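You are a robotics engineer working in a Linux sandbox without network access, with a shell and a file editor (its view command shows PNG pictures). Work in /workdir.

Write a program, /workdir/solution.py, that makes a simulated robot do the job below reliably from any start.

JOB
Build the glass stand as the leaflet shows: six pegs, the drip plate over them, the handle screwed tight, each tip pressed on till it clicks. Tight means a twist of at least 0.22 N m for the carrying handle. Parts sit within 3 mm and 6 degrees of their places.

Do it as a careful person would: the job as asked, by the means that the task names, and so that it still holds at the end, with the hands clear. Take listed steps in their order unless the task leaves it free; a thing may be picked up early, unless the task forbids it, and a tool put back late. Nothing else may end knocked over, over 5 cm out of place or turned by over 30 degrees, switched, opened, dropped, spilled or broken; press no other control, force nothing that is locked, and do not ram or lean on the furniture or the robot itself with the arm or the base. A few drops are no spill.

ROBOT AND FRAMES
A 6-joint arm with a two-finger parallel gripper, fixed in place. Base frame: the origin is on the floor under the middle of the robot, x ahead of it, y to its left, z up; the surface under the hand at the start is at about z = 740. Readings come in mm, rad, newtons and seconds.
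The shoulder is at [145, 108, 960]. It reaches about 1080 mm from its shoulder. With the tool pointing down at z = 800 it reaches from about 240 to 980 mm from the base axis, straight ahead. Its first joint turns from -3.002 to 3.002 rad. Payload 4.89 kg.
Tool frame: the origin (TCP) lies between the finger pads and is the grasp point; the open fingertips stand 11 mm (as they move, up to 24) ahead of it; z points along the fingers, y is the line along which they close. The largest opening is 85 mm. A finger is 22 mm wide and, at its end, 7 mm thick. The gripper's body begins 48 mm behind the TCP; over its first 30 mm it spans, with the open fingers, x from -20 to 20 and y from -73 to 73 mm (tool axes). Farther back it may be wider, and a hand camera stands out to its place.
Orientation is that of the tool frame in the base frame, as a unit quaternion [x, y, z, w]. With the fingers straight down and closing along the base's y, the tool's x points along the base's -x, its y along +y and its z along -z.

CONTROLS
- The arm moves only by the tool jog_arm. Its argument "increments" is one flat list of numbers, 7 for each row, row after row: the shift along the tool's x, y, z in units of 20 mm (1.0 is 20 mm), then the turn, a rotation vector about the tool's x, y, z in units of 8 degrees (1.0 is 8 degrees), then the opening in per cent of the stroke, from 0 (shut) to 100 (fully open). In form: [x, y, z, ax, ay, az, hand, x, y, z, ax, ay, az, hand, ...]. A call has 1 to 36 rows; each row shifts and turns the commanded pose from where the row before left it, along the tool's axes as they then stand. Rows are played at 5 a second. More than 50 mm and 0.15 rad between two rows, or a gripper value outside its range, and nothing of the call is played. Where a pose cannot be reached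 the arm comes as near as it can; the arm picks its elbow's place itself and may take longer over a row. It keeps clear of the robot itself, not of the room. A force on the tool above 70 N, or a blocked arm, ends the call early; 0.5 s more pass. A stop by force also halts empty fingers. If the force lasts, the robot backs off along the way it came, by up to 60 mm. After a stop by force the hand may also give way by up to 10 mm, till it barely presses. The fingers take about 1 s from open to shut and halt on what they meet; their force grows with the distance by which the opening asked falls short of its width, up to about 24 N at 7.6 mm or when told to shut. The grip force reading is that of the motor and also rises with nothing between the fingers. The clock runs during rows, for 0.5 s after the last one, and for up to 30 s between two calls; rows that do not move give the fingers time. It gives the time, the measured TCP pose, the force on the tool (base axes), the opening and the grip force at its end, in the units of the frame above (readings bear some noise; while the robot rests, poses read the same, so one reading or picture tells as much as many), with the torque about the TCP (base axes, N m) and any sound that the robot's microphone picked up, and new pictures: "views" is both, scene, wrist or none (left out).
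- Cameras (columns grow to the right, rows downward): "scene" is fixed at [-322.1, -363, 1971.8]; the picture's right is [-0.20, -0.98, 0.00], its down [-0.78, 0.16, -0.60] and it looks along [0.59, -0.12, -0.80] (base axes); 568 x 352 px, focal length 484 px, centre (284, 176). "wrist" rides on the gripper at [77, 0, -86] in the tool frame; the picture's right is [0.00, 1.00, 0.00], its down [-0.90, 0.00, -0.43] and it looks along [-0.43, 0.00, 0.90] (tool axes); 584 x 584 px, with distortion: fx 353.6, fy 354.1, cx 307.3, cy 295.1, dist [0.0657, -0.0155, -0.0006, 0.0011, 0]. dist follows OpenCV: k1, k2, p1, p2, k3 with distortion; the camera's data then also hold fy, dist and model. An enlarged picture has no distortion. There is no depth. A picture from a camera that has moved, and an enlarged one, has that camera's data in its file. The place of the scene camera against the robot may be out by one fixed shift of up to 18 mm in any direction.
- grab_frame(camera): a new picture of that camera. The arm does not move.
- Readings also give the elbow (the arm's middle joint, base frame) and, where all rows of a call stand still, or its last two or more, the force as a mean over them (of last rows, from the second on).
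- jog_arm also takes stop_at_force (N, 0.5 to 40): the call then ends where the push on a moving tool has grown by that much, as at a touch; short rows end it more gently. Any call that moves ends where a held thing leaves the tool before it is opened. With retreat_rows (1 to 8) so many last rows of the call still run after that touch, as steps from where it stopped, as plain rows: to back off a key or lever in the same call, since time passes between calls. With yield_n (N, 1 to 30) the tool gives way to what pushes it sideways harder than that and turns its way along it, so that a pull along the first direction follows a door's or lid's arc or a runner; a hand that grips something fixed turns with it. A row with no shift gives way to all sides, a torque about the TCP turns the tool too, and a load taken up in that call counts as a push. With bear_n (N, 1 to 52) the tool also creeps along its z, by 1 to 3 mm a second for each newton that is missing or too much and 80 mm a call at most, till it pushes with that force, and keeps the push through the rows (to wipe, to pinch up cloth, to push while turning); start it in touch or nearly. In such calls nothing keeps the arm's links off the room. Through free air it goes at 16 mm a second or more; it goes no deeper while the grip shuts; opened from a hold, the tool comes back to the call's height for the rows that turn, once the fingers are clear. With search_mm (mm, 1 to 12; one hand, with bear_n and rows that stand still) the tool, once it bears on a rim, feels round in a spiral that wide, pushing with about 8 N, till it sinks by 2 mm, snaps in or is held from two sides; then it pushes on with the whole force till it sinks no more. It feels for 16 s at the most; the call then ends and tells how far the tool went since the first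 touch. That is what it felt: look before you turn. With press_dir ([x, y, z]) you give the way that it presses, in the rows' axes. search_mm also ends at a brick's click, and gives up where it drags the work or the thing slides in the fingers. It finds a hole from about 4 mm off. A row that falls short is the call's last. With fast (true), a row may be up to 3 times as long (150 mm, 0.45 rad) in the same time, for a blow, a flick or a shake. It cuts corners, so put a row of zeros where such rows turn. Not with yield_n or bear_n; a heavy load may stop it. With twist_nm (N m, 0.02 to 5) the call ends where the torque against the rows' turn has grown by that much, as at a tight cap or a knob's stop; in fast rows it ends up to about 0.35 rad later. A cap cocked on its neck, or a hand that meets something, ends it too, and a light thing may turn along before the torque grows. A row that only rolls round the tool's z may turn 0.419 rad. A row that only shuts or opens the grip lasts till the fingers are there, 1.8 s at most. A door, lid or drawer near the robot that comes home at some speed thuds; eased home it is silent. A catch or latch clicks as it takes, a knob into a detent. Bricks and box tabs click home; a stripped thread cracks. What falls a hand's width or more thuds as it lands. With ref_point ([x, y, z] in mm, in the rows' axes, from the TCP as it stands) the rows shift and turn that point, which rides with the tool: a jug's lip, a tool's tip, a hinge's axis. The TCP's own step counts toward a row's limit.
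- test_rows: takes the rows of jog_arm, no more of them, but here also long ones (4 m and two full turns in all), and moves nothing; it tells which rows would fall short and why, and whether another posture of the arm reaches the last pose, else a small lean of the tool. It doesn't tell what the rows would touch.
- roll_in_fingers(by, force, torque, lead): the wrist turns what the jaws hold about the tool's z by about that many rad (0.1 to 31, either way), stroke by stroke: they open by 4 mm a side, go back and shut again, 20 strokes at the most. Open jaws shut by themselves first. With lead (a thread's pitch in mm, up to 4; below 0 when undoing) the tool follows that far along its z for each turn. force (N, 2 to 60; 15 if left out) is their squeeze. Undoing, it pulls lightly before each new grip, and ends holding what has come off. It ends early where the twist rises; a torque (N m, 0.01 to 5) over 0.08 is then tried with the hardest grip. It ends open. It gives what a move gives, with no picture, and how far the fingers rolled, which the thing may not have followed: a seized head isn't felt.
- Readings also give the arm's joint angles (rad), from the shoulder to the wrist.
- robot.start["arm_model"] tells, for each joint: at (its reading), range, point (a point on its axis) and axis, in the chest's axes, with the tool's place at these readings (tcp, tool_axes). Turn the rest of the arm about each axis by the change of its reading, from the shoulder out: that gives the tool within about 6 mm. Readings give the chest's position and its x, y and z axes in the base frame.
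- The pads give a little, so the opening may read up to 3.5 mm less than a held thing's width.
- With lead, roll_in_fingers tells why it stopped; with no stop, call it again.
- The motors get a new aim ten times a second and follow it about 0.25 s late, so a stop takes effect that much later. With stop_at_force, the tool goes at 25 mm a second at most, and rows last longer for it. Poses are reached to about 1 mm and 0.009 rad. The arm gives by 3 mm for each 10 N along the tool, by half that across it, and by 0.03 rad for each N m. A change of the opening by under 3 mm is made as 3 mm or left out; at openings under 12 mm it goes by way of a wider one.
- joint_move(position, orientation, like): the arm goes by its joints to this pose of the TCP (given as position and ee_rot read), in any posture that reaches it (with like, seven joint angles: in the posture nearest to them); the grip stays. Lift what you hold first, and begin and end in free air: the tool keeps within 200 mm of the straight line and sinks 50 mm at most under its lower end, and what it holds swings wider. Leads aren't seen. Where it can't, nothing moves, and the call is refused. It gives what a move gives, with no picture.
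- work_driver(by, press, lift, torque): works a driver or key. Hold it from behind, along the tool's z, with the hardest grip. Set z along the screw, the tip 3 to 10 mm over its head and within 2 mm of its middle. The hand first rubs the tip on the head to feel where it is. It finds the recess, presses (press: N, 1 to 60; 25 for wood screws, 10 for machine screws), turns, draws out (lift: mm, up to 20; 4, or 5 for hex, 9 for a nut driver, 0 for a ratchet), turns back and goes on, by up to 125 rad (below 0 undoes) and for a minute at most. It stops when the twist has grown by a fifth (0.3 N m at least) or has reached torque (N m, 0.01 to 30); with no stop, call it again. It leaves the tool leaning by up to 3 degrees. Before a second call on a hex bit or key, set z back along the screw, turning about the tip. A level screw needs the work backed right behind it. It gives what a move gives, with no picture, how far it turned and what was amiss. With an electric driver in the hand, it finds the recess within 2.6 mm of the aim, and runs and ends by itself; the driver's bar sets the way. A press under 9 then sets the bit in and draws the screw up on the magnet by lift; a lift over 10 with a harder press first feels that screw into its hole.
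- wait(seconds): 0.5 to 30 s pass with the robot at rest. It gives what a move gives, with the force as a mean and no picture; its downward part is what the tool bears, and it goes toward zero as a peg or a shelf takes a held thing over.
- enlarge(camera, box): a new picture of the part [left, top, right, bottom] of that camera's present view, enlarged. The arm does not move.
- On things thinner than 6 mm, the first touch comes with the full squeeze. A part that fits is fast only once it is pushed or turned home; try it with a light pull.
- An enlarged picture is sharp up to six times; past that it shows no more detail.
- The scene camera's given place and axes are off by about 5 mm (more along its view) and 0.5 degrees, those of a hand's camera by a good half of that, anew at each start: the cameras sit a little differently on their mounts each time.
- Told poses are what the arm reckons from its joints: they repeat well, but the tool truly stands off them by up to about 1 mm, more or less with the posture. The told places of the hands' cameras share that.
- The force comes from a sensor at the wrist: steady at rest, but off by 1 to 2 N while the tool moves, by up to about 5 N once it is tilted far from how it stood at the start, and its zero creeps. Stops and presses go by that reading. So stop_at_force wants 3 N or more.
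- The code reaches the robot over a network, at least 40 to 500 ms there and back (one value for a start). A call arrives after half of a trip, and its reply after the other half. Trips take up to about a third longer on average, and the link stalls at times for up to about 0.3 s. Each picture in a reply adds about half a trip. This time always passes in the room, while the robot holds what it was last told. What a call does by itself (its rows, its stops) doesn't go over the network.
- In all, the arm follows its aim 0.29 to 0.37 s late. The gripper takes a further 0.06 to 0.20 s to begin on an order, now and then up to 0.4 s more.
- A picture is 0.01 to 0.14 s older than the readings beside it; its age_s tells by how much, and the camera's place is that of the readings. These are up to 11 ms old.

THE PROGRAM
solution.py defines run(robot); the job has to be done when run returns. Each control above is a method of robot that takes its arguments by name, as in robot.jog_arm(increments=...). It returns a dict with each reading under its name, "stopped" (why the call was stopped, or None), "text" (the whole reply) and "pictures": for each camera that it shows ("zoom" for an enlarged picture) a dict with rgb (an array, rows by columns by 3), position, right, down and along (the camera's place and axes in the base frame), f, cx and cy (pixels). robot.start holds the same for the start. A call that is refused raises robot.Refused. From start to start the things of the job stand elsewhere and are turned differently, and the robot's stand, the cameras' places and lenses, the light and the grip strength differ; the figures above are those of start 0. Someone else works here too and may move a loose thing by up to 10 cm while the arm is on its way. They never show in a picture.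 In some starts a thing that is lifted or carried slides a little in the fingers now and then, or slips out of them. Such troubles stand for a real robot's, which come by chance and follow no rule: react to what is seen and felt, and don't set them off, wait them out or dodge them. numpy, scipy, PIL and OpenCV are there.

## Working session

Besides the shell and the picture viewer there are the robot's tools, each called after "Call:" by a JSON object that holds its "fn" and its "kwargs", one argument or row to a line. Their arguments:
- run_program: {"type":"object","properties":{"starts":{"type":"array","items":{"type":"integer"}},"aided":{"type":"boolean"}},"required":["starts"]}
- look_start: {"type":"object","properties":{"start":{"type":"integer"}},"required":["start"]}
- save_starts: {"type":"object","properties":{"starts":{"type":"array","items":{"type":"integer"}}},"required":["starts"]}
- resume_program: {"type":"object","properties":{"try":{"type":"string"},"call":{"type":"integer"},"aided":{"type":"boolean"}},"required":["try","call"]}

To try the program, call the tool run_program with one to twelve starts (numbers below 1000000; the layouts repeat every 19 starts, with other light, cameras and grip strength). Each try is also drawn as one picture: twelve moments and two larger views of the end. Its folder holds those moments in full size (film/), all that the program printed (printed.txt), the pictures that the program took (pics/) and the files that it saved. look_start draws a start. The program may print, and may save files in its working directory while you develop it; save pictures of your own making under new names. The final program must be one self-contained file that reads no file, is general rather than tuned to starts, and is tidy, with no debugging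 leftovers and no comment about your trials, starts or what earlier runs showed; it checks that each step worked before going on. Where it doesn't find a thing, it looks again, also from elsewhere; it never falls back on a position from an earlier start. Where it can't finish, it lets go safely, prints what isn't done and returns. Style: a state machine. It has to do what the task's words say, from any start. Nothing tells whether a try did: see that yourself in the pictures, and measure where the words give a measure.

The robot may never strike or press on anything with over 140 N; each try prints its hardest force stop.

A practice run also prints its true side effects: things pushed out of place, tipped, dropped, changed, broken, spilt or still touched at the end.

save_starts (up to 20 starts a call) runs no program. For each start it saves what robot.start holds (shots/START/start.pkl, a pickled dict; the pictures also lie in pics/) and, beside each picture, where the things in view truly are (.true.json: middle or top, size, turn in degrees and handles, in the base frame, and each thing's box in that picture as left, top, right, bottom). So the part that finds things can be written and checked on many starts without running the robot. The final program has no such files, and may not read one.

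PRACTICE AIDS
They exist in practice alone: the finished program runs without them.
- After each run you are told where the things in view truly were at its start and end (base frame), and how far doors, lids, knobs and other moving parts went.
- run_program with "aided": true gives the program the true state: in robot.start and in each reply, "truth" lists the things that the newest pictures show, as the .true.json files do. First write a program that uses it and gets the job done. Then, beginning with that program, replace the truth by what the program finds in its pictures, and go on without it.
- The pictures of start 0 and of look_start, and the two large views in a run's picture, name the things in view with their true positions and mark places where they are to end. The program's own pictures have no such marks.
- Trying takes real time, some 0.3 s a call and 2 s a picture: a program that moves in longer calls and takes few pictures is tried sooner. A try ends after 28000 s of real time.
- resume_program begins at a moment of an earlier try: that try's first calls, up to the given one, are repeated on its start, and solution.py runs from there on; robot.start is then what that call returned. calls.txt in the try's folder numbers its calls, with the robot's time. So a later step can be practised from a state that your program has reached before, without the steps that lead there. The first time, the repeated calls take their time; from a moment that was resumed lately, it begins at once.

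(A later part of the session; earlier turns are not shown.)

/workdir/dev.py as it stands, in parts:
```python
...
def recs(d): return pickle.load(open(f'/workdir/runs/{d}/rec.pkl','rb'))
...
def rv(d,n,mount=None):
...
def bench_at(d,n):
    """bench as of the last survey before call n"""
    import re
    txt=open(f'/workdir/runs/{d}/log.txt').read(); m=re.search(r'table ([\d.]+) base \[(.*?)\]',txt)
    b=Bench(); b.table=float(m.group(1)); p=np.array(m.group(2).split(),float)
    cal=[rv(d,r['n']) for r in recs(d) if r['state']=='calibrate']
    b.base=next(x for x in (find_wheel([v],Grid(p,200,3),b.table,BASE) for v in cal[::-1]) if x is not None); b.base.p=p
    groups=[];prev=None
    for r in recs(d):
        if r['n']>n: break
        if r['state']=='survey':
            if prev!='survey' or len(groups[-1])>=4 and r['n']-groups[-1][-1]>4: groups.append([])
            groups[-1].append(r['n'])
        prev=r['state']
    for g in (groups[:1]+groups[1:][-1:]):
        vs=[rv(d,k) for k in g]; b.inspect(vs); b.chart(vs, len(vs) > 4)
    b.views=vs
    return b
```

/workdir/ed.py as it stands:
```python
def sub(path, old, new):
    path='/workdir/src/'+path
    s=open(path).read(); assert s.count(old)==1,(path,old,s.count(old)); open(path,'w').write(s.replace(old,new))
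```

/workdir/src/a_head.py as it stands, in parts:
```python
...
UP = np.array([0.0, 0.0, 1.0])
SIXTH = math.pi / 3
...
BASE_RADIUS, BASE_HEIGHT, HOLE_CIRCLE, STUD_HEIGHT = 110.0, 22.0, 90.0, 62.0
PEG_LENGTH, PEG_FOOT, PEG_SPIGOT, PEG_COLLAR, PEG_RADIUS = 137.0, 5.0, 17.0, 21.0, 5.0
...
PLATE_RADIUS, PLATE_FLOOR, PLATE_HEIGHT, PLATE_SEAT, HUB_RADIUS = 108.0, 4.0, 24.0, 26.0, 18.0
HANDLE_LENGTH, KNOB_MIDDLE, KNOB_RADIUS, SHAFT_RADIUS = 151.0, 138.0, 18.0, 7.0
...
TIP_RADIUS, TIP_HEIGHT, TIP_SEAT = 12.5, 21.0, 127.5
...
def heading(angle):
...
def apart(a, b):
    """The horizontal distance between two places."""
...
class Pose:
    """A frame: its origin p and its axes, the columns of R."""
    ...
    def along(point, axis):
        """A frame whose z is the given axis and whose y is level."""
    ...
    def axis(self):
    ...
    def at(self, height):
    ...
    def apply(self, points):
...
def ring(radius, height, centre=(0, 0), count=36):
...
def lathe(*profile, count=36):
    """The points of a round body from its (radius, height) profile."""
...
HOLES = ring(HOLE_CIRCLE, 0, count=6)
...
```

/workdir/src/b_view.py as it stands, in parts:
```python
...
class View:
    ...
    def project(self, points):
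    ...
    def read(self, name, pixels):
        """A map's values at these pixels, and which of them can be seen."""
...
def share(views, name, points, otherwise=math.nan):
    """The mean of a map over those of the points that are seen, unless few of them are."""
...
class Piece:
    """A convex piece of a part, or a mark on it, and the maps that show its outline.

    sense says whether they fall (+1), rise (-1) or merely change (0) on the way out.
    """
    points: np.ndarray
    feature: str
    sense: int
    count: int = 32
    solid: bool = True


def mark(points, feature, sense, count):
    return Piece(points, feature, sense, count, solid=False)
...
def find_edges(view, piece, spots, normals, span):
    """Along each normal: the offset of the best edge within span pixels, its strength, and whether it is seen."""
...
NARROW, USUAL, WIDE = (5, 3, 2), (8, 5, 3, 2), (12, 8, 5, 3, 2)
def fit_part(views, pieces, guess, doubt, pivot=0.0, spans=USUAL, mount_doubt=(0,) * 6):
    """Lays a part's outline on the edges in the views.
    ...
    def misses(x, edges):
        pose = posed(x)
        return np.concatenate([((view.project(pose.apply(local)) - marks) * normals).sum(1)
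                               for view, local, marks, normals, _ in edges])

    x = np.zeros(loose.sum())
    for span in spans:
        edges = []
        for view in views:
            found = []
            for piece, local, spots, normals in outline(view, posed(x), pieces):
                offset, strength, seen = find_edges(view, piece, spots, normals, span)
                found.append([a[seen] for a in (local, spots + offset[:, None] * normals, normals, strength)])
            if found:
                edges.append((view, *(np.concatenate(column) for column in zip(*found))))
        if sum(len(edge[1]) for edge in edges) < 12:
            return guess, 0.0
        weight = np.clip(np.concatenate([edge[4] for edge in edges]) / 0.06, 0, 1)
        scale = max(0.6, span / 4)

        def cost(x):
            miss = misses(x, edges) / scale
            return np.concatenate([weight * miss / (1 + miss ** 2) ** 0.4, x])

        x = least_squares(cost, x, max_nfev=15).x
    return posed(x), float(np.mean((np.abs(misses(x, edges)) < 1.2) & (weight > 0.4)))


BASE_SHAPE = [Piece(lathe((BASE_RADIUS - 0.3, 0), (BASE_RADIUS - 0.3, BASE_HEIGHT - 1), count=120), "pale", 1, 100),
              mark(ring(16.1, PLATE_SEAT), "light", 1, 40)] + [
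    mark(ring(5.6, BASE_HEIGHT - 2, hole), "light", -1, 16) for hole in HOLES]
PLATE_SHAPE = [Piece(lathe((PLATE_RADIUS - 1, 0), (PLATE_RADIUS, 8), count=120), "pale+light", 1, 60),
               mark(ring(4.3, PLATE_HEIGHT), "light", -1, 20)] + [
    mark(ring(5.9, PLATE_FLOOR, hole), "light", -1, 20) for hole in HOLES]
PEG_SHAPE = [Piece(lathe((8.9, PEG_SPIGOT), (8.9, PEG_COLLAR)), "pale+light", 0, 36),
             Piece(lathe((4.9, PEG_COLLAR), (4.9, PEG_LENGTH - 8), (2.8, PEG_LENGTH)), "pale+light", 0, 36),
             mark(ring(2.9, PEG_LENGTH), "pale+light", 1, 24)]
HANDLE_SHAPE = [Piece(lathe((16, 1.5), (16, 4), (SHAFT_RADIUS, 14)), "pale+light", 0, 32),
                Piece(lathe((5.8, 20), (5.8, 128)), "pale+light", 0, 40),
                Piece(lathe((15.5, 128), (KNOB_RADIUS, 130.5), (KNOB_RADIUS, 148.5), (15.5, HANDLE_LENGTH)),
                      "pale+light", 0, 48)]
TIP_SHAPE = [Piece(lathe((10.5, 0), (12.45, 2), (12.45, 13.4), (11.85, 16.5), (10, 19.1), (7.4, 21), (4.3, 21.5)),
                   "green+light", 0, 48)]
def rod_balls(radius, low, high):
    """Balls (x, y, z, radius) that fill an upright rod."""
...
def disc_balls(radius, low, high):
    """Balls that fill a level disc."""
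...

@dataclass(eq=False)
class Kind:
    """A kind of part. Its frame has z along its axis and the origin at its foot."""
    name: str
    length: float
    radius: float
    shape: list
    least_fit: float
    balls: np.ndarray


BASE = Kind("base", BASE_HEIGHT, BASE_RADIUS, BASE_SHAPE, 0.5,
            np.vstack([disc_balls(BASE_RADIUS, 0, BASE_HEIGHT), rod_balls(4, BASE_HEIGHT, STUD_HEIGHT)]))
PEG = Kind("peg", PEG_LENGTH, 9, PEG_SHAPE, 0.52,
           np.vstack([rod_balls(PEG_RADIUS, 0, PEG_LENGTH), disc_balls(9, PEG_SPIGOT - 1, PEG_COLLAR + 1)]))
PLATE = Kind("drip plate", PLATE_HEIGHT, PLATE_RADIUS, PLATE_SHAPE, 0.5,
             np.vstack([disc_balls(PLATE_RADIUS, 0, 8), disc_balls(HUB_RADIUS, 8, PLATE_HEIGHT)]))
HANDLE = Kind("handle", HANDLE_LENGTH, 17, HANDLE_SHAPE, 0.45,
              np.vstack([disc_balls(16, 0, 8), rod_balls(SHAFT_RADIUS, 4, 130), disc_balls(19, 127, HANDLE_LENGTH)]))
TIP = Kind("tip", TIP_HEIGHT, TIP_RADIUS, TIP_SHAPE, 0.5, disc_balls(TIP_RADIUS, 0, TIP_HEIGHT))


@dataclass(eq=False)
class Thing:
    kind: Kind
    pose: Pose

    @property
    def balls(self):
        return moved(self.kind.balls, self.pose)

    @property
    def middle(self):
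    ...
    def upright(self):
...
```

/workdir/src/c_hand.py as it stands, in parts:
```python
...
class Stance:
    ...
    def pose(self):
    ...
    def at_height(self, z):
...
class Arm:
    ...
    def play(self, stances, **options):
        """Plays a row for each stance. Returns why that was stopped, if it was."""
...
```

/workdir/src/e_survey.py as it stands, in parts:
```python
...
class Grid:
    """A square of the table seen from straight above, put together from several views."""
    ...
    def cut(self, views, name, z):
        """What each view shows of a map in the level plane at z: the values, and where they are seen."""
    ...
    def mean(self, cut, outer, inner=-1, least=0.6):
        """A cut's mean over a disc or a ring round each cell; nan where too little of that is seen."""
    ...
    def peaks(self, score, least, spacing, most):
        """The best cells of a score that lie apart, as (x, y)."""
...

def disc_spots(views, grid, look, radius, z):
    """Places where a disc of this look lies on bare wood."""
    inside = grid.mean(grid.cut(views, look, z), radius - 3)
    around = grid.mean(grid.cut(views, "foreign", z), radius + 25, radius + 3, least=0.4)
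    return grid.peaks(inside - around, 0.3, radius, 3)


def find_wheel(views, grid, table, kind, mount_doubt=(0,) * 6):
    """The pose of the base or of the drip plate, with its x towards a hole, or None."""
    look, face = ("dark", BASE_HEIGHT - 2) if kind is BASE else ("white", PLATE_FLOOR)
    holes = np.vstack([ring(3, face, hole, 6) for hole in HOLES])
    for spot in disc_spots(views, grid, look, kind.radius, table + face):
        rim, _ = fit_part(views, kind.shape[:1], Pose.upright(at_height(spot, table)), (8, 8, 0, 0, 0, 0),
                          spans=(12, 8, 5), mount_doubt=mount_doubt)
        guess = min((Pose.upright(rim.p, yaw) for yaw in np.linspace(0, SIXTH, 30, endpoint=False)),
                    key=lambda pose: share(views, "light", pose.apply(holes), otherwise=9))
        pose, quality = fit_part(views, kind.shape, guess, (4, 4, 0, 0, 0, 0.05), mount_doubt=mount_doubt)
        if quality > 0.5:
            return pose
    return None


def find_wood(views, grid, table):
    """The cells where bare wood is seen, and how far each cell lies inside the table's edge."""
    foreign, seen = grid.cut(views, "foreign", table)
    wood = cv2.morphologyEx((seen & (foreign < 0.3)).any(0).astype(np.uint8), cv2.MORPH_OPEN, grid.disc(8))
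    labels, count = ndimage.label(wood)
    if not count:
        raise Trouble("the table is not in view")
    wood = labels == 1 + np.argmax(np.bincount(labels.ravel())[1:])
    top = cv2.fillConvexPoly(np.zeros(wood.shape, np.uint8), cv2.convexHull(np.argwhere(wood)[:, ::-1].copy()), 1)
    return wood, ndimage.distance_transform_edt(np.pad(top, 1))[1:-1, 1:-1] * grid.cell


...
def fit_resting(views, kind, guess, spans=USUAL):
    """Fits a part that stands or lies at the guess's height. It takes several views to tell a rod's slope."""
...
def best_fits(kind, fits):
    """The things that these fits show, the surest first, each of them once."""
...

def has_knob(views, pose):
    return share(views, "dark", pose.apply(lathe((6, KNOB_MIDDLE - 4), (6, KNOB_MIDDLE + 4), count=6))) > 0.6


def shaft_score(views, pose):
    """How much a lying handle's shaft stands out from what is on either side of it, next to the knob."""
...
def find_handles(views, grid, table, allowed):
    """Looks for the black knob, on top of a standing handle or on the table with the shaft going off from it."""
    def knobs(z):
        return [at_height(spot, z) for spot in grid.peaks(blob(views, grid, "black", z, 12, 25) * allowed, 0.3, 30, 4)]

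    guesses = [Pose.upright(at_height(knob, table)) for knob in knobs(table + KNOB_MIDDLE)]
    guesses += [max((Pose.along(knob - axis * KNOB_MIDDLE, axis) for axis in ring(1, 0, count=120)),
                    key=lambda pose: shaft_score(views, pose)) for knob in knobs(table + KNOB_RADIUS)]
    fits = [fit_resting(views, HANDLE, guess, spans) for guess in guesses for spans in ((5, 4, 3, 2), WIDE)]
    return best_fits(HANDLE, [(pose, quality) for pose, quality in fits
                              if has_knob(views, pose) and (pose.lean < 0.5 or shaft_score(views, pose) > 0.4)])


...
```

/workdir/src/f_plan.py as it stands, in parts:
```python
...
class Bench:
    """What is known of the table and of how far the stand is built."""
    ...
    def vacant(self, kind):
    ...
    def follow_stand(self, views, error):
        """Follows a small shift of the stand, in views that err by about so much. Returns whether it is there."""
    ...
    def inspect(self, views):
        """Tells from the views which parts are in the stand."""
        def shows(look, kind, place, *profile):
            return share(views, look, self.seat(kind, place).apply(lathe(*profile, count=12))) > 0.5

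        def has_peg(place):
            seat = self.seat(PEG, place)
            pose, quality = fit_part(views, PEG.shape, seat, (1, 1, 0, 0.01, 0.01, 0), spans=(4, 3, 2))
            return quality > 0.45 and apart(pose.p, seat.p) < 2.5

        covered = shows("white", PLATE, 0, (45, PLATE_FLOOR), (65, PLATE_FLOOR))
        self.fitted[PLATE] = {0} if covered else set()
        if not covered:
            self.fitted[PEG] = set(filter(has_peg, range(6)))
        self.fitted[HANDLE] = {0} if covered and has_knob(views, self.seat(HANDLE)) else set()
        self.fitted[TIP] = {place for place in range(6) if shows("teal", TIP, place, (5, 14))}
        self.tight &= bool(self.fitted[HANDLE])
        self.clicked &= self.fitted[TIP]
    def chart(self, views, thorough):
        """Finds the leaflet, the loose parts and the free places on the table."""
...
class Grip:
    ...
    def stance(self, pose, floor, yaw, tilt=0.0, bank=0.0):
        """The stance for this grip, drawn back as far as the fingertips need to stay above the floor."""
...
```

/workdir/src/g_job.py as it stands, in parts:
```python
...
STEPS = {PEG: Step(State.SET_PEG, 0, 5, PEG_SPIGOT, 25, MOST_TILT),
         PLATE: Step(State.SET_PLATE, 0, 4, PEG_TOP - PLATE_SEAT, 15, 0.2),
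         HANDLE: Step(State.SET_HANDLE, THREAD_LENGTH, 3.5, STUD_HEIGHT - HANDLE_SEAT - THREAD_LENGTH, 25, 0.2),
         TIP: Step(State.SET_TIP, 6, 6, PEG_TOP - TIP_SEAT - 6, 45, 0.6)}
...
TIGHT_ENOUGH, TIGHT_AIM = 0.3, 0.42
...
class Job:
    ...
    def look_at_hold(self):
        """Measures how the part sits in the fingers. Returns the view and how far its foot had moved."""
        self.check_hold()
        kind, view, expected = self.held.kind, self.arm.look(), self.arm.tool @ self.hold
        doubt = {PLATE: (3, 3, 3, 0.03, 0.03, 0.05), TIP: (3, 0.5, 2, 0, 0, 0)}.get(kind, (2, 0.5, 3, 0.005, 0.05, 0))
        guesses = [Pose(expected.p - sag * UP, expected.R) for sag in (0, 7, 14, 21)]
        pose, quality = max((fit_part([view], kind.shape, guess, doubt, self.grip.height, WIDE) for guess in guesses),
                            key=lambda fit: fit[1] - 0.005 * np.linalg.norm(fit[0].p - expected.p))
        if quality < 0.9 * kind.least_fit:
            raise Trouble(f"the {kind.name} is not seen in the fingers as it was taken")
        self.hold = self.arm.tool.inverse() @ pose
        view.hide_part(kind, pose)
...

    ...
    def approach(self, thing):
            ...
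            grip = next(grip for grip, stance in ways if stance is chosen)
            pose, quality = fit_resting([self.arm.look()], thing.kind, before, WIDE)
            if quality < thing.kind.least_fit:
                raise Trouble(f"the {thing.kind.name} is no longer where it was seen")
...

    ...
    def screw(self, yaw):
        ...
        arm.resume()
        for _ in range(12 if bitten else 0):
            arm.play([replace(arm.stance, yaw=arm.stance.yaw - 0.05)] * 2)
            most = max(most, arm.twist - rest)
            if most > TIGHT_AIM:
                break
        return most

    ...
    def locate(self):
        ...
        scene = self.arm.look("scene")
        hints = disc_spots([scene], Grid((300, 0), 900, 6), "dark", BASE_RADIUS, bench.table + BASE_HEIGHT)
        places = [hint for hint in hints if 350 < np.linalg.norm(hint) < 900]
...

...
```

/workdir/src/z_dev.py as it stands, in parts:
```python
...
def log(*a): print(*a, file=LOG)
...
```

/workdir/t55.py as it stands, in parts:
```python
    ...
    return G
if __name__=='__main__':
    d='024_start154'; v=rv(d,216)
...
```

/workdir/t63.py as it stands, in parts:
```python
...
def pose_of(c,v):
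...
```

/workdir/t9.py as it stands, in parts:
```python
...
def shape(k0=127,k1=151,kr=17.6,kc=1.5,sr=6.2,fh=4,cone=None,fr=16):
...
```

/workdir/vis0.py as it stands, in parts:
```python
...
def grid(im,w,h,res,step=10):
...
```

View /workdir/v1.png

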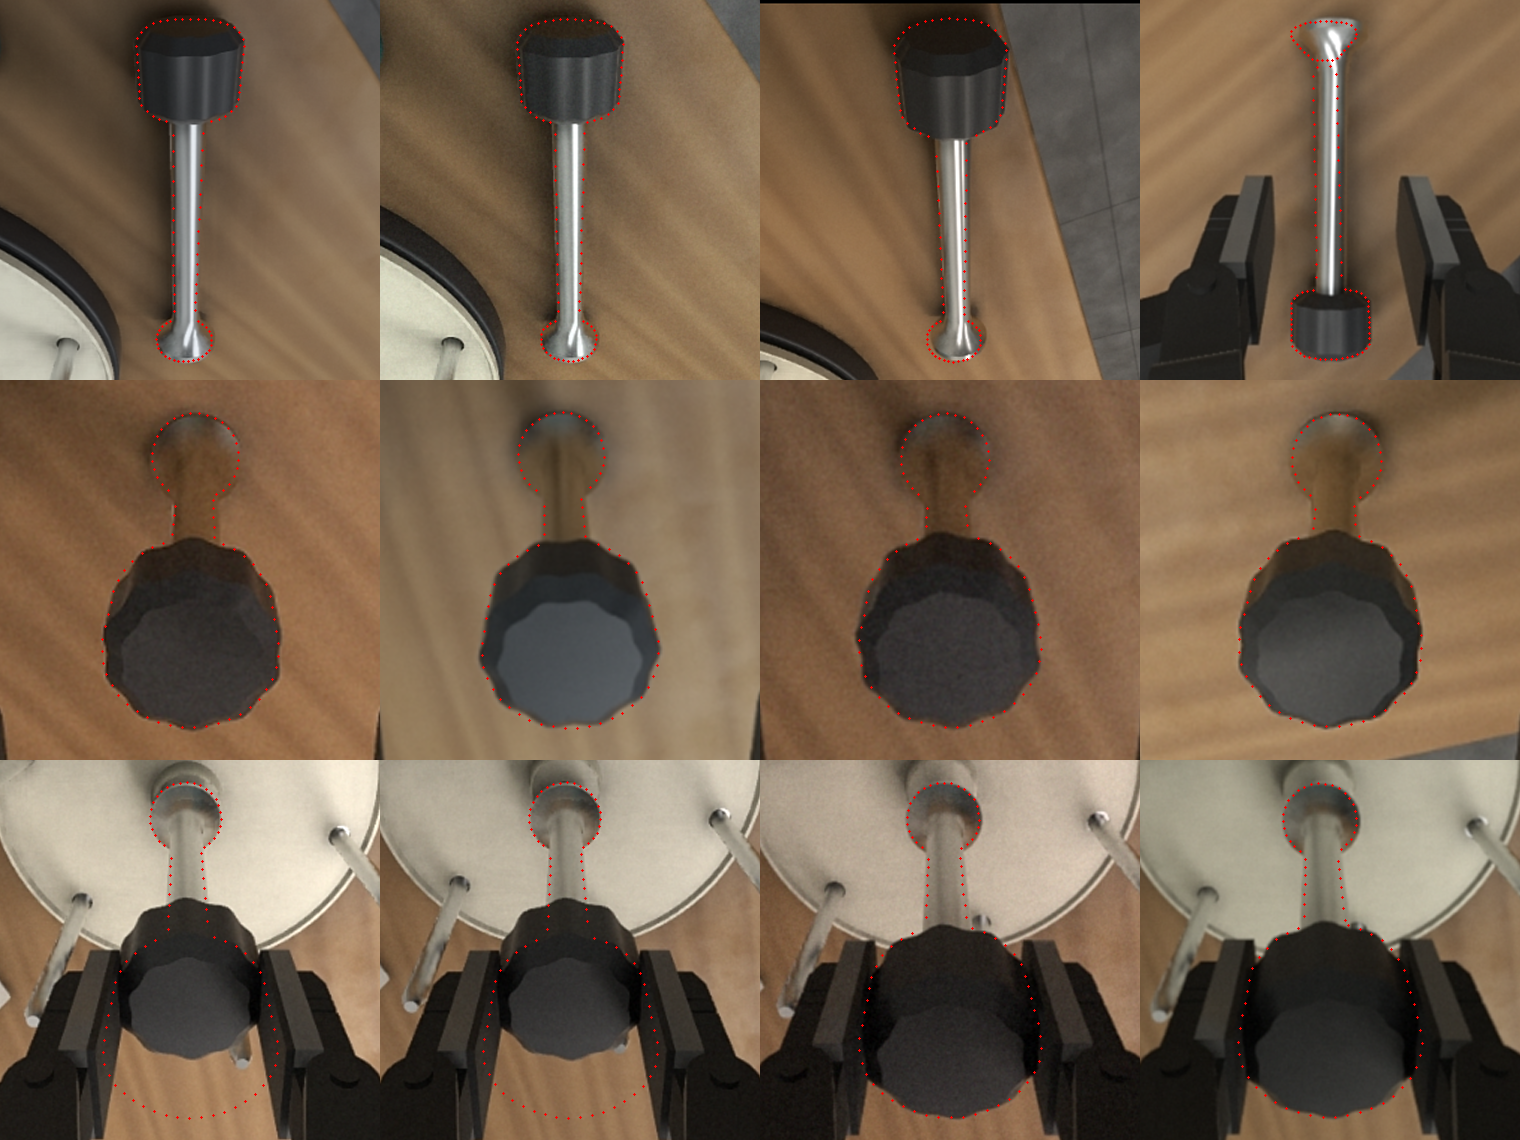

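```bash
cd /workdir && cat > t64.py <<'E'
from t63 import *
from multiprocessing import Pool
foot=lathe((16, 1.5), (16, 4), (SHAFT_RADIUS, 14)); knob=lathe((15.5, 128), (KNOB_RADIUS, 130.5), (KNOB_RADIUS, 148.5), (15.5, HANDLE_LENGTH))
def shaft(r): return lathe((r,20),(r,128))
V={'now':HANDLE_SHAPE,
 'light-':[Piece(foot,'pale+light',0,32),Piece(shaft(5.8),'pale+light',0,40),Piece(knob,'light',-1,48)],
 'light- s20':[Piece(foot,'pale+light',0,32),Piece(shaft(5.8),'pale+light',0,20),Piece(knob,'light',-1,64)],
 'light- r6.8':[Piece(foot,'pale+light',0,32),Piece(shaft(6.8),'pale+light',0,40),Piece(knob,'light',-1,48)],
 'dark+':[Piece(foot,'pale+light',0,32),Piece(shaft(5.8),'pale+light',0,40),Piece(knob,'dark',1,48)],
}
def one(c):
    v=rv(c[0],c[1]); p=pose_of(c,v); out={}
    if c[0]=='025_start159' and c[1] in(194,196): p=Pose.upright(v.tool.at(145+20))
    cat=('lying' if abs(c[5][0])>.3 else 'standing') if c[2]=='fetch' else c[2]
    for name,sh in V.items():
        HANDLE.shape=sh
        if c[2]=='fetch':
            t,q=fit_resting([v],HANDLE,p,WIDE)
            F=[fit_resting([v],HANDLE,Pose(p.p+60*heading(a),p.R),WIDE) for a in (0,1.6,3.1,4.7)]
        else:
            f=lambda s: fit_part([v],sh,Pose(p.p-s*UP,p.R),(2,.5,3,.005,.05,0),138 if c[2]=='set_handle' else 85,WIDE)
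            t,q=f(0); F=[f(s) for s in (-21,-14,14,21)]
        out[name]=(q,max([fq for fp,fq in F if np.linalg.norm(fp.p-t.p)>6]+[0]),np.linalg.norm(t.p-p.p))
    return cat,out
with Pool(2) as P: O=P.map(one,C)
for cat in ('lying','standing','set_down','set_handle'):
    print(cat)
    for name in V:
        a=np.array([o[name] for k,o in O if k==cat]); print(f'  {name:12}',len(a),'true',np.percentile(a[:,0],[0,10,50]),'false',np.percentile(a[:,1],[50,90,100]),'gap',np.percentile(a[:,0]-a[:,1],[0,10,50]),'moved',np.percentile(a[:,2],[50,90,100]))
E
time python3 t64.py
```

```text
lying
  now          48 true [0.43 0.53 0.65] false [0.27 0.4  0.49] gap [0.1  0.22 0.38] moved [0.02 2.59 4.07]
  light-       48 true [0.34 0.45 0.6 ] false [0.25 0.37 0.43] gap [0.03 0.18 0.32] moved [0.28 2.46 4.11]
  light- s20   48 true [0.38 0.46 0.58] false [0.25 0.34 0.42] gap [0.08 0.17 0.36] moved [0.38 2.34 3.95]
  light- r6.8  48 true [0.35 0.44 0.55] false [0.25 0.35 0.4 ] gap [0.08 0.17 0.28] moved [1.18 2.03 5.43]
  dark+        48 true [0.33 0.4  0.54] false [0.26 0.36 0.42] gap [-0.    0.11  0.27] moved [0.75 2.49 6.45]
standing
  now          52 true [0.58 0.64 0.7 ] false [0.2  0.31 0.38] gap [0.3  0.39 0.49] moved [0.05 0.33 0.5 ]
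  light-       52 true [0.56 0.6  0.68] false [0.15 0.25 0.32] gap [0.3  0.38 0.54] moved [0.1  0.28 0.48]
  light- s20   52 true [0.58 0.63 0.73] false [0.14 0.24 0.32] gap [0.26 0.46 0.58] moved [0.11 0.24 0.37]
  light- r6.8  52 true [0.6  0.63 0.7 ] false [0.15 0.24 0.29] gap [0.34 0.44 0.56] moved [0.13 0.35 0.55]
  dark+        52 true [0.36 0.39 0.42] false [0.14 0.23 0.26] gap [0.15 0.18 0.28] moved [0.83 1.2  1.35]
set_down
  now          50 true [0.46 0.52 0.63] false [0.46 0.52 0.7 ] gap [-0.01  0.08  0.16] moved [0.57 2.16 8.31]
  light-       50 true [0.46 0.52 0.61] false [0.45 0.52 0.7 ] gap [-0.02  0.05  0.18] moved [0.55 2.11 8.28]
  light- s20   50 true [0.45 0.55 0.66] false [0.4  0.53 0.6 ] gap [-0.04  0.12  0.24] moved [0.54 1.49 6.04]
  light- r6.8  50 true [0.53 0.63 0.7 ] false [0.45 0.53 0.63] gap [0.08 0.16 0.25] moved [0.9  2.39 5.34]
  dark+        50 true [0.45 0.52 0.61] false [0.45 0.52 0.7 ] gap [-0.03  0.05  0.17] moved [0.7  2.07 9.03]
set_handle
  now          45 true [0.51 0.52 0.58] false [0.57 0.62 0.67] gap [-0.08 -0.06  0.01] moved [0.33 0.94 2.88]
  light-       45 true [0.5  0.52 0.58] false [0.55 0.58 0.62] gap [-0.12 -0.04  0.02] moved [0.29 0.89 2.63]
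  light- s20   45 true [0.49 0.58 0.62] false [0.49 0.52 0.58] gap [0.02 0.06 0.12] moved [0.31 1.2  2.58]
  light- r6.8  45 true [0.54 0.67 0.72] false [0.62 0.66 0.7 ] gap [-0.01  0.03  0.08] moved [1.   1.41 2.93]
  dark+        45 true [0.46 0.49 0.56] false [0.57 0.63 0.75] gap [-0.22 -0.1  -0.01] moved [0.98 1.94 3.77]
real	1m30.639s
user	2m56.377s
sys	0m0.696s
```

```bash
cd /workdir && python3 - <<'E'
from ed import sub
sub('b_view.py','''    sense says whether they fall (+1), rise (-1) or merely change (0) on the way out.
    """''','''    sense says whether they fall (+1), rise (-1) or merely change (0) on the way out, and rough
    how far the true outline may stray from this one.
    """''')
sub('b_view.py','''    solid: bool = True


def mark''','''    rough: float = 0.0
    solid: bool = True


def mark''')
sub('b_view.py','''        return np.concatenate([((view.project(pose.apply(local)) - marks) * normals).sum(1)
                               for view, local, marks, normals, _ in edges])''','''        return np.concatenate([((view.project(pose.apply(local)) - marks) * normals).sum(1)
                               for view, local, marks, normals, *_ in edges])''')
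sub('b_view.py','''                offset, strength, seen = find_edges(view, piece, spots, normals, span)
                found.append([a[seen] for a in (local, spots + offset[:, None] * normals, normals, strength)])''','''                stray = piece.rough * view.focal[0] / np.linalg.norm(guess.apply(piece.points[0]) - view.camera.p)
                offset, strength, seen = find_edges(view, piece, spots, normals, span + stray)
                marks = spots + offset[:, None] * normals
                found.append([a[seen] for a in (local, marks, normals, strength, np.full(len(seen), stray))])''')
sub('b_view.py','''        weight = np.clip(np.concatenate([edge[4] for edge in edges]) / 0.06, 0, 1)
        scale = max(0.6, span / 4)
''','''        strength, stray = (np.concatenate([edge[k] for edge in edges]) for k in (4, 5))
        weight, scale = np.clip(strength / 0.06, 0, 1), max(0.6, span / 4) + stray / 2
''')
sub('b_view.py','< 1.2) & (weight','< 1.2 + stray) & (weight')
s=open('t64.py').read()
a=s.index("V={"); b=s.index("def one")
s=s[:a]+'''V={'now':HANDLE_SHAPE,
 'k.6':[Piece(foot,'pale+light',0,32),Piece(shaft(5.8),'pale+light',0,40),Piece(knob,'light',-1,48,.6)],
 'k.6 s6.5/24':[Piece(foot,'pale+light',0,32),Piece(shaft(6.5),'pale+light',0,24,.5),Piece(knob,'light',-1,64,.6)],
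 'k.9 s6.5/24':[Piece(foot,'pale+light',0,32),Piece(shaft(6.5),'pale+light',0,24,.5),Piece(knob,'light',-1,64,.9)],
 'k.9pl s6.5':[Piece(foot,'pale+light',0,32),Piece(shaft(6.5),'pale+light',0,24,.5),Piece(knob,'pale+light',0,64,.9)],
}
'''+s[b:]
open('t64.py','w').write(s)
E
time python3 t64.py
```

```text
lying
  now          48 true [0.43 0.53 0.65] false [0.27 0.4  0.49] gap [0.1  0.22 0.38] moved [0.02 2.59 4.07]
  k.6          48 true [0.49 0.56 0.66] false [0.26 0.37 0.46] gap [0.15 0.26 0.41] moved [0.2  2.55 4.12]
  k.6 s6.5/24  48 true [0.46 0.55 0.69] false [0.28 0.39 0.5 ] gap [0.04 0.26 0.41] moved [0.77 2.4  4.6 ]
  k.9 s6.5/24  48 true [0.47 0.6  0.71] false [0.27 0.39 0.5 ] gap [0.07 0.28 0.42] moved [0.79 2.32 4.6 ]
  k.9pl s6.5   48 true [0.59 0.68 0.78] false [0.3  0.45 0.5 ] gap [0.21 0.33 0.45] moved [0.62 1.84 3.81]
standing
  now          52 true [0.58 0.64 0.7 ] false [0.2  0.31 0.38] gap [0.3  0.39 0.49] moved [0.05 0.33 0.5 ]
  k.6          52 true [0.68 0.71 0.78] false [0.16 0.28 0.33] gap [0.35 0.48 0.62] moved [0.11 0.24 0.28]
  k.6 s6.5/24  52 true [0.74 0.78 0.85] false [0.16 0.28 0.37] gap [0.38 0.52 0.67] moved [0.13 0.23 0.34]
  k.9 s6.5/24  52 true [0.74 0.78 0.85] false [0.17 0.3  0.41] gap [0.36 0.54 0.67] moved [0.13 0.26 0.34]
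  k.9pl s6.5   52 true [0.79 0.82 0.86] false [0.25 0.48 0.57] gap [0.33 0.39 0.58] moved [0.14 0.26 0.34]
set_down
  now          50 true [0.46 0.52 0.63] false [0.46 0.52 0.7 ] gap [-0.01  0.08  0.16] moved [0.57 2.16 8.31]
  k.6          50 true [0.46 0.52 0.64] false [0.46 0.53 0.7 ] gap [-0.06  0.04  0.18] moved [0.55 1.99 6.74]
  k.6 s6.5/24  50 true [0.55 0.63 0.75] false [0.48 0.55 0.65] gap [0.06 0.15 0.28] moved [0.5  2.25 6.07]
  k.9 s6.5/24  50 true [0.55 0.63 0.75] false [0.49 0.56 0.63] gap [0.07 0.17 0.28] moved [0.52 2.17 6.19]
  k.9pl s6.5   50 true [0.55 0.65 0.75] false [0.5  0.68 0.79] gap [0.07 0.17 0.26] moved [0.49 2.17 5.98]
set_handle
  now          45 true [0.51 0.52 0.58] false [0.57 0.62 0.67] gap [-0.08 -0.06  0.01] moved [0.33 0.94 2.88]
  k.6          45 true [0.63 0.66 0.71] false [0.55 0.61 0.65] gap [-0.    0.1   0.15] moved [0.24 0.9  2.91]
  k.6 s6.5/24  45 true [0.67 0.81 0.84] false [0.57 0.69 0.75] gap [0.09 0.15 0.27] moved [0.49 1.24 2.85]
  k.9 s6.5/24  45 true [0.75 0.81 0.84] false [0.58 0.72 0.77] gap [0.07 0.13 0.25] moved [0.47 1.22 2.92]
  k.9pl s6.5   45 true [0.77 0.81 0.84] false [0.65 0.77 0.81] gap [0.02 0.06 0.18] moved [0.48 1.22 2.93]
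real	1m27.542s
user	2m48.783s
sys	0m0.701s
```

```bash
cd /workdir && python3 - <<'E'
from ed import sub
sub('b_view.py','''                Piece(lathe((5.8, 20), (5.8, 128)), "pale+light", 0, 40),
                Piece(lathe((15.5, 128), (KNOB_RADIUS, 130.5), (KNOB_RADIUS, 148.5), (15.5, HANDLE_LENGTH)),
                      "pale+light", 0, 48)]''','''                Piece(lathe((6.5, 20), (6.5, 128)), "pale+light", 0, 24, rough=0.5),
                Piece(lathe((15.5, 128), (KNOB_RADIUS, 130.5), (KNOB_RADIUS, 148.5), (15.5, HANDLE_LENGTH)),
                      "light", -1, 64, rough=0.9)]''')
E
cat > t65.py <<'E'
from dev import *
import re
K={k.name:k for k in STEPS}
PATCH={'peg':('grey',lathe((7,PEG_COLLAR),count=12)),'drip plate':('white',lathe((45,4),(65,4),count=12)),'handle':('dark',lathe((6,134),(6,142),count=6)),'tip':('teal',lathe((5,14),count=12))}
R={k:[] for k in K}
for d in sorted(glob.glob('runs/02[0356]_*')):
    d=d[5:]; st=''; n=0; RR={r['n']:r for r in recs(d)}
    for l in open(f'runs/{d}/log.txt'):
        if l.startswith('=='): st=l.split()[1]
        m=re.match(r'  #(\d+) pic',l)
        if m: n=int(m.group(1))
        m=re.match(r'  fit (.*?) q([\d.]+) d\[.*?\] tool\[(.*?)\] ax\[(.*?)\]',l)
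        if m and st=='fetch':
            v=rv(d,n); ax=np.array(m.group(4).split(),float)/1000; z=math.sqrt(max(0,1-ax@ax))
            p=min([v.tool@Pose.along(np.array(m.group(3).split(),float),[*ax,s*z]) for s in (1,-1)],key=lambda p:min(abs(p.axis[2]),abs(p.axis[2]-1)))
            look,pts=PATCH[m.group(1)]; R[m.group(1)].append((round(share([v],look,p.apply(pts)),2),float(m.group(2)),d,n))
for k,r in R.items():
    print(k,len(r),'nan',sum(np.isnan(x[0]) for x in r),sorted(x for x in r if not np.isnan(x[0]))[:6],'\n   lowest q',sorted(r,key=lambda x:x[1])[:6])
E
time python3 t65.py; python3 t57.py | tail -5
```

```text
peg 253 nan 0 [(0.0, 0.19, '025_start158', 74), (0.67, 0.88, '023_start130', 68), (0.68, 0.86, '025_start161', 116), (0.69, 0.85, '025_start163', 45), (0.69, 0.86, '023_start130', 114), (0.69, 0.88, '026_start170', 70)] 
   lowest q [(0.0, 0.19, '025_start158', 74), (0.71, 0.78, '025_start155', 43), (0.73, 0.79, '025_start163', 72), (0.75, 0.8, '025_start162', 116), (0.75, 0.81, '020_start119', 105), (0.72, 0.81, '023_start127', 93)]
drip plate 42 nan 0 [(0.78, 1.0, '020_start115', 145), (0.78, 1.0, '025_start159', 144), (0.79, 1.0, '025_start162', 146), (0.8, 1.0, '020_start121', 140), (0.81, 1.0, '023_start124', 142), (0.81, 1.0, '026_start178', 145)] 
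   lowest q [(0.91, 0.98, '020_start118', 148), (0.91, 0.98, '020_start119', 147), (0.87, 0.99, '023_start131', 147), (0.85, 1.0, '020_start114', 141), (0.78, 1.0, '020_start115', 145), (0.83, 1.0, '020_start116', 139)]
handle 100 nan 0 [(0.74, 0.68, '023_start131', 191), (0.82, 0.66, '026_start180', 176), (0.88, 0.71, '026_start169', 187), (0.91, 0.56, '020_start122', 173), (0.91, 0.72, '026_start172', 195), (0.92, 0.66, '020_start122', 206)] 
   lowest q [(0.98, 0.44, '026_start179', 181), (0.94, 0.46, '023_start141', 173), (1.0, 0.48, '023_start131', 176), (1.0, 0.5, '023_start124', 174), (1.0, 0.5, '026_start169', 174), (1.0, 0.51, '025_start158', 197)]
tip 267 nan 0 [(0.0, 0.38, '026_start173', 293), (0.0, 0.48, '026_start178', 358), (0.0, 0.5, '020_start122', 343), (0.0, 0.54, '020_start122', 343), (0.0, 0.58, '020_start122', 343), (0.0, 0.6, '020_start122', 343)] 
   lowest q [(0.0, 0.38, '026_start173', 293), (0.0, 0.48, '026_start178', 358), (0.0, 0.5, '020_start122', 343), (0.0, 0.54, '020_start122', 343), (0.0, 0.58, '020_start122', 343), (0.0, 0.6, '020_start122', 343)]
154 3/0.79/0.84 |  2/0.76/0.88
154 7/0.75/0.98 |  2/0.77/0.87
154 6/0.75/0.89 |  3/0.85/0.84
154 3/0.74/0.90 |  3/0.76/0.85
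154 6/0.79/0.88 |  3/0.75/0.85
real	0m20.138s
user	0m18.579s
sys	0m0.509s
```

```bash
cd /workdir && python3 - <<'E'
from ed import sub
s=open('src/b_view.py').read()
a=s.index('@dataclass(eq=False)\nclass Kind:'); b=s.index('@dataclass(eq=False)\nclass Thing:')
s=s[:a]+'''@dataclass(eq=False)
class Kind:
    """A kind of part. Its frame has z along its axis and the origin at its foot.

    It is known by its outline, of which at least least_fit must show, and by the look of a patch on it.
    """
    name: str
    length: float
    radius: float
    shape: list
    least_fit: float
    look: str
    patch: np.ndarray
    balls: np.ndarray

    def likeness(self, views, pose):
        """How much the patch of a part in this pose looks as it should; nan if it is hidden."""
        return share(views, self.look, pose.apply(self.patch))


BASE = Kind("base", BASE_HEIGHT, BASE_RADIUS, BASE_SHAPE, 0.5, "dark", ring(55, BASE_HEIGHT - 2),
            np.vstack([disc_balls(BASE_RADIUS, 0, BASE_HEIGHT), rod_balls(4, BASE_HEIGHT, STUD_HEIGHT)]))
PEG = Kind("peg", PEG_LENGTH, 9, PEG_SHAPE, 0.52, "grey", ring(7, PEG_COLLAR),
           np.vstack([rod_balls(PEG_RADIUS, 0, PEG_LENGTH), disc_balls(9, PEG_SPIGOT - 1, PEG_COLLAR + 1)]))
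PLATE = Kind("drip plate", PLATE_HEIGHT, PLATE_RADIUS, PLATE_SHAPE, 0.5, "white", ring(55, PLATE_FLOOR),
             np.vstack([disc_balls(PLATE_RADIUS, 0, 8), disc_balls(HUB_RADIUS, 8, PLATE_HEIGHT)]))
HANDLE = Kind("handle", HANDLE_LENGTH, 17, HANDLE_SHAPE, 0.4, "dark", ring(6, KNOB_MIDDLE),
              np.vstack([disc_balls(16, 0, 8), rod_balls(SHAFT_RADIUS, 4, 130), disc_balls(19, 127, HANDLE_LENGTH)]))
TIP = Kind("tip", TIP_HEIGHT, TIP_RADIUS, TIP_SHAPE, 0.5, "teal", ring(5, 14), disc_balls(TIP_RADIUS, 0, TIP_HEIGHT))


'''+s[b:]
open('src/b_view.py','w').write(s)
sub('e_survey.py','''def has_knob(views, pose):
    return share(views, "dark", pose.apply(lathe((6, KNOB_MIDDLE - 4), (6, KNOB_MIDDLE + 4), count=6))) > 0.6


''','')
sub('e_survey.py','''    fits = [fit_resting(views, HANDLE, guess, spans) for guess in guesses for spans in ((5, 4, 3, 2), WIDE)]
    return best_fits(HANDLE, [(pose, quality) for pose, quality in fits
                              if has_knob(views, pose) and (pose.lean < 0.5 or shaft_score(views, pose) > 0.4)])''','''    fits = [fit_resting(views, HANDLE, guess, spans) for guess in guesses for spans in (NARROW, WIDE)]
    return best_fits(HANDLE, [(pose, quality) for pose, quality in fits if HANDLE.likeness(views, pose) > 0.6
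                              and (pose.lean < 0.5 or shaft_score(views, pose) > 0.4)])''')
sub('e_survey.py','''def disc_spots(views, grid, look, radius, z):
    """Places where a disc of this look lies on bare wood."""
    inside = grid.mean(grid.cut(views, look, z), radius - 3)
    around = grid.mean(grid.cut(views, "foreign", z), radius + 25, radius + 3, least=0.4)
    return grid.peaks(inside - around, 0.3, radius, 3)
''','''def wheel_spots(views, grid, table, kind):
    """Places where the base or the drip plate may lie on bare wood."""
    face = table + kind.patch[0, 2]
    inside = grid.mean(grid.cut(views, kind.look, face), kind.radius - 3)
    around = grid.mean(grid.cut(views, "foreign", face), kind.radius + 25, kind.radius + 3, least=0.4)
    return grid.peaks(inside - around, 0.3, kind.radius, 3)
''')
s=open('src/e_survey.py').read()
a=s.index('def find_wheel('); b=s.index('def find_wood(')
s=s[:a]+'''def find_wheel(views, grid, table, kind):
    """The pose of the base or of the drip plate, with its x towards a hole, or None."""
    holes = np.vstack([ring(3, kind.patch[0, 2], hole, 6) for hole in HOLES])
    for spot in wheel_spots(views, grid, table, kind):
        rim, _ = fit_part(views, kind.shape[:1], Pose.upright(at_height(spot, table)), (8, 8, 0, 0, 0, 0),
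                          spans=(12, 8, 5))
        guess = min((Pose.upright(rim.p, yaw) for yaw in np.linspace(0, SIXTH, 30, endpoint=False)),
                    key=lambda pose: share(views, "light", pose.apply(holes), otherwise=9))
        pose, quality = fit_part(views, kind.shape, guess, (4, 4, 0, 0, 0, 0.05))
        if quality > kind.least_fit:
            return pose
    return None


'''+s[b:]
open('src/e_survey.py','w').write(s)
sub('g_job.py','disc_spots([scene], Grid((300, 0), 900, 6), "dark", BASE_RADIUS, bench.table + BASE_HEIGHT)','wheel_spots([scene], Grid((300, 0), 900, 6), bench.table, BASE)')
sub('f_plan.py','''        def shows(look, kind, place, *profile):
            return share(views, look, self.seat(kind, place).apply(lathe(*profile, count=12))) > 0.5

        def has_peg(place):
            seat = self.seat(PEG, place)
            pose, quality = fit_part(views, PEG.shape, seat, (1, 1, 0, 0.01, 0.01, 0), spans=(4, 3, 2))
            return quality > 0.45 and apart(pose.p, seat.p) < 2.5

        covered = shows("white", PLATE, 0, (45, PLATE_FLOOR), (65, PLATE_FLOOR))
        self.fitted[PLATE] = {0} if covered else set()
        if not covered:
            self.fitted[PEG] = set(filter(has_peg, range(6)))
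        self.fitted[HANDLE] = {0} if covered and has_knob(views, self.seat(HANDLE)) else set()
        self.fitted[TIP] = {place for place in range(6) if shows("teal", TIP, place, (5, 14))}
''','''        def shown(kind, count):
            return {place for place in range(count) if kind.likeness(views, self.seat(kind, place)) > 0.55}

        def has_peg(place):
            seat = self.seat(PEG, place)
            pose, quality = fit_part(views, PEG.shape, seat, (1, 1, 0, 0.01, 0.01, 0), spans=(4, 3, 2))
            return quality > 0.45 and apart(pose.p, seat.p) < 2.5

        self.fitted[PLATE] = shown(PLATE, 1)
        if self.vacant(PLATE):
            self.fitted[PEG] = set(filter(has_peg, range(6)))
        self.fitted[HANDLE] = shown(HANDLE, 1) & self.fitted[PLATE]
        self.fitted[TIP] = shown(TIP, 6)
''')
sub('g_job.py','''            pose, quality = fit_resting([self.arm.look()], thing.kind, before, WIDE)
            if quality < thing.kind.least_fit:''','''            views = [self.arm.look()]
            pose, quality = fit_resting(views, thing.kind, before, WIDE)
            if quality < thing.kind.least_fit or thing.kind.likeness(views, pose) < 0.4:''')
sub('g_job.py','quality < 0.9 * kind.least_fit','quality < kind.least_fit')
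sub('g_job.py','''        for _ in range(12 if bitten else 0):
            arm.play([replace(arm.stance, yaw=arm.stance.yaw - 0.05)] * 2)
            most = max(most, arm.twist - rest)
            if most > TIGHT_AIM:
                break
''','''        for _ in range(10 if bitten else 0):
            arm.play([replace(arm.stance, yaw=arm.stance.yaw - 0.05)] * 2)
            rising, most = arm.twist - rest > most, max(most, arm.twist - rest)
            if most > (TIGHT_AIM if rising else TIGHT_ENOUGH):
                break
''')
E
cat > t66.py <<'E'
# offline regression over all recorded surveys: fitted sets and loose things against the log
from t55 import *
from multiprocessing import Pool
def one(d):
    out=[]; txt=open(f'runs/{d}/log.txt').read().split('\n'); pics=[]; b=None; st=''
    for l in txt:
        if l.startswith('=='): st=l.split()[1]; pics=[]
        m=re.match(r'  #(\d+) pic',l)
        if m: pics.append(int(m.group(1)))
        m=re.search(r'table ([\d.]+) base \[(.*?)\]',l)
        if m:
            b=Bench(); b.table=float(m.group(1)); p=np.array(m.group(2).split(),float)
            b.base=next(x for x in (find_wheel([rv(d,n)],Grid(p,200,3),b.table,BASE) for n in pics[::-1]) if x is not None); b.base.p=p
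        if l.startswith('  fitted'):
            fit=eval(l[l.index('{'):l.index('}')+1]); loose=eval(l[l.index('loose')+6:l.index('missing')]); vs=[rv(d,n) for n in pics]
            b.follow_stand(vs,3); b.inspect(vs); b.chart(vs,len(vs)>4)
            got={k.name:len(v) for k,v in b.fitted.items()}; L=[(t.kind.name,*t.middle.round(),round(math.degrees(t.pose.lean))) for t in b.loose]
            same=lambda t,u: t[0]==u[0] and math.dist(t[1:4],u[1:4])<6 and abs(t[4]-u[4])<10
            diff=[('lost',t) for t in loose if not any(same(t,u) for u in L)]+[('new',[u[0],*map(int,u[1:])]) for u in L if not any(same(t,u) for t in loose)]
            lk={k.name:[round(k.likeness(vs,b.seat(k,p)),2) for p in range(6 if k is TIP else 1)] for k in (PLATE,HANDLE,TIP)}
            out.append((d,pics[0],diff,got!={k:len(v) for k,v in fit.items()},lk,bool(fit['drip plate'])))
    return out
if __name__=='__main__':
    with Pool(2) as p: O=sum(p.map(one,[d[5:] for d in sorted(glob.glob('runs/'+sys.argv[1]))]),[])
    print(len(O),'surveys')
    for o in O:
        if o[2] or o[3]: print(*o[:4])
    for k in ('drip plate','handle','tip'):
        v=np.array([x for o in O for x in o[4][k] if k!='handle' or o[5]]); print(k,'nan',np.isnan(v).sum(),'highest no',v[v<.55].max(),'lowest yes',v[v>.55].min())
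E
time python3 t66.py '02[0356]_*'
```

```text
Traceback (most recent call last):
  File "/workdir/t66.py", line 24, in <module>
    with Pool(2) as p: O=sum(p.map(one,[d[5:] for d in sorted(glob.glob('runs/'+sys.argv[1]))]),[])
                         ~~~^^^^^^^^^^^^^^^^^^^^^^^^^^^^^^^^^^^^^^^^^^^^^^^^^^^^^^^^^^^^^^^^^^^^^^^
TypeError: can only concatenate list (not "NoneType") to list

real	3m32.444s
user	6m34.526s
sys	0m9.026s
```

```bash
cd /workdir && sed -n 19,24p t66.py | cut -c1-80; grep -n "^def one\|^def setup" *.py | head
```

```text
            diff=[('lost',t) for t in loose if not any(same(t,u) for u in L)]+[(
            lk={k.name:[round(k.likeness(vs,b.seat(k,p)),2) for p in range(6 if 
            out.append((d,pics[0],diff,got!={k:len(v) for k,v in fit.items()},lk
    return out
if __name__=='__main__':
    with Pool(2) as p: O=sum(p.map(one,[d[5:] for d in sorted(glob.glob('runs/'+
mc.py:5:def setup(lay):
mc.py:33:def one(a):
t56.py:13:def one(a):
t57.py:2:def one(a):
t62.py:4:def one(d):
t64.py:11:def one(c):
t66.py:4:def one(d):
```

```bash
cd /workdir && cat > t67.py <<'E'
from dev import *
import re
_f=fit_part; Q=[]
def fit_part(*a,**k):
    r=_f(*a,**k); Q.append(round(r[1],2)); return r
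import dev; dev.fit_part=fit_part
for d in sorted(glob.glob('runs/02[0356]_*')):
    d=d[5:]; m=re.search(r'table ([\d.]+) base \[(.*?)\]',open(f'runs/{d}/log.txt').read()); p=np.array(m.group(2).split(),float)
    o=[]
    for r in recs(d):
        if r['cam']=='wrist' and r['state'] in('locate','calibrate'):
            Q.clear(); x=find_wheel([rv(d,r['n'])],Grid(p,200,3),740,BASE); o.append((r['state'][0],Q[1::2]))
    print(d[4:],*[f"{a}{q}" for a,q in o])
E
python3 t67.py
```

```text
start114 l[0.99] c[0.97] c[0.92] c[0.92] c[0.91] c[0.94]
start115 l[0.91] c[0.76] c[0.46] c[0.36] c[0.8] c[0.5]
start116 l[0.73] c[0.58] c[0.45] c[0.46] c[0.68] c[0.46]
start117 l[0.83] c[0.71] c[0.67] c[0.7] c[0.72] c[0.72]
start118 l[0.93] c[0.78] c[0.69] c[0.74] c[0.73] c[0.75]
start119 l[0.96] c[0.91] c[0.86] c[0.9] c[0.92] c[0.9]
start120 l[0.84] c[0.76] c[0.76] c[0.84] c[0.8] c[0.74]
start121 l[0.83] c[0.74] c[0.71] c[0.72] c[0.79] c[0.76]
start122 l[0.81] c[0.69] c[0.61] c[0.64] c[0.76] c[0.77]
start123 l[0.96] c[0.88] c[0.46] c[0.45] c[0.92] c[0.46]
start124 l[0.61] c[0.46] c[0.33] c[0.32] c[0.52] c[0.33]
start125 l[0.58] c[0.45] c[0.3] c[0.26] c[0.51] c[0.29]
start126 l[0.81] c[0.72] c[0.67] c[0.84] c[0.74] c[0.78]
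start127 l[0.72] c[0.54] c[0.41] c[0.43] c[0.58] c[0.41]
start128 l[0.99] c[1.0] c[0.9] c[0.92] c[0.97] c[0.94]
start129 l[0.87] c[0.79] c[0.77] c[0.71] c[0.77] c[0.75]
start130 l[0.89] c[0.84] c[0.81] c[0.75] c[0.78] c[0.78]
start131 l[0.68] c[0.51] c[0.42] c[0.31] c[0.49] c[0.36]
start132 l[0.78] c[0.59] c[0.47] c[0.53] c[0.7] c[0.56]
start141 l[0.74] c[0.65] c[0.5] c[0.42] c[0.69] c[0.55]
start155 l[0.97] c[0.98] c[0.84] c[0.94] c[0.96] c[0.86]
start156 l[1.0] c[0.95] c[0.87] c[0.93] c[0.95] c[0.96]
start157 l[0.96] c[0.92] c[0.58] c[0.44] c[0.91] c[0.56]
start158 l[0.72] c[0.55] c[0.43] c[0.43] c[0.61] c[0.46]
start159 l[0.86] c[0.83] c[0.78] c[0.75] c[0.77] c[0.75]
start160 l[0.92] c[0.79] c[0.73] c[0.78] c[0.77] c[0.89]
start161 l[0.9] c[0.84] c[0.67] c[0.78] c[0.78] c[0.71]
start162 l[0.98] c[0.96] c[0.64] c[0.58] c[0.95] c[0.58]
start163 l[0.94] c[0.92] c[0.78] c[0.81] c[0.81] c[0.76]
start164 l[0.98] c[0.99] c[0.85] c[0.87] c[0.95] c[0.86]
start165 l[0.99] c[0.93] c[0.88] c[0.92] c[0.8] c[0.92]
start166 l[0.76] c[0.65] c[0.53] c[0.5] c[0.74] c[0.46]
start167 l[0.54] c[0.44] c[0.34] c[0.25] c[0.42] c[0.22]
start168 l[0.98] c[0.98] c[0.88] c[0.91] c[0.96] c[0.91]
start169 l[0.69] c[0.52] c[0.39] c[0.39] c[0.59] c[0.44]
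start170 l[0.98] c[0.95] c[0.84] c[0.93] c[0.94] c[0.96]
start171 l[0.92] c[0.88] c[0.44] c[0.39] c[0.9] c[0.39]
start172 l[0.99] c[0.88] c[0.83] c[0.89] c[0.93] c[0.91]
start173 l[1.0] c[0.97] c[0.88] c[0.93] c[0.95] c[0.94]
start178 l[0.97] c[0.98] c[0.88] c[0.94] c[0.95] c[0.93]
start179 l[0.95] c[0.92] c[0.74] c[0.69] c[0.93] c[0.76]
start180 l[0.9] c[0.67] c[0.36] c[0.34] c[0.68] c[0.34]
```

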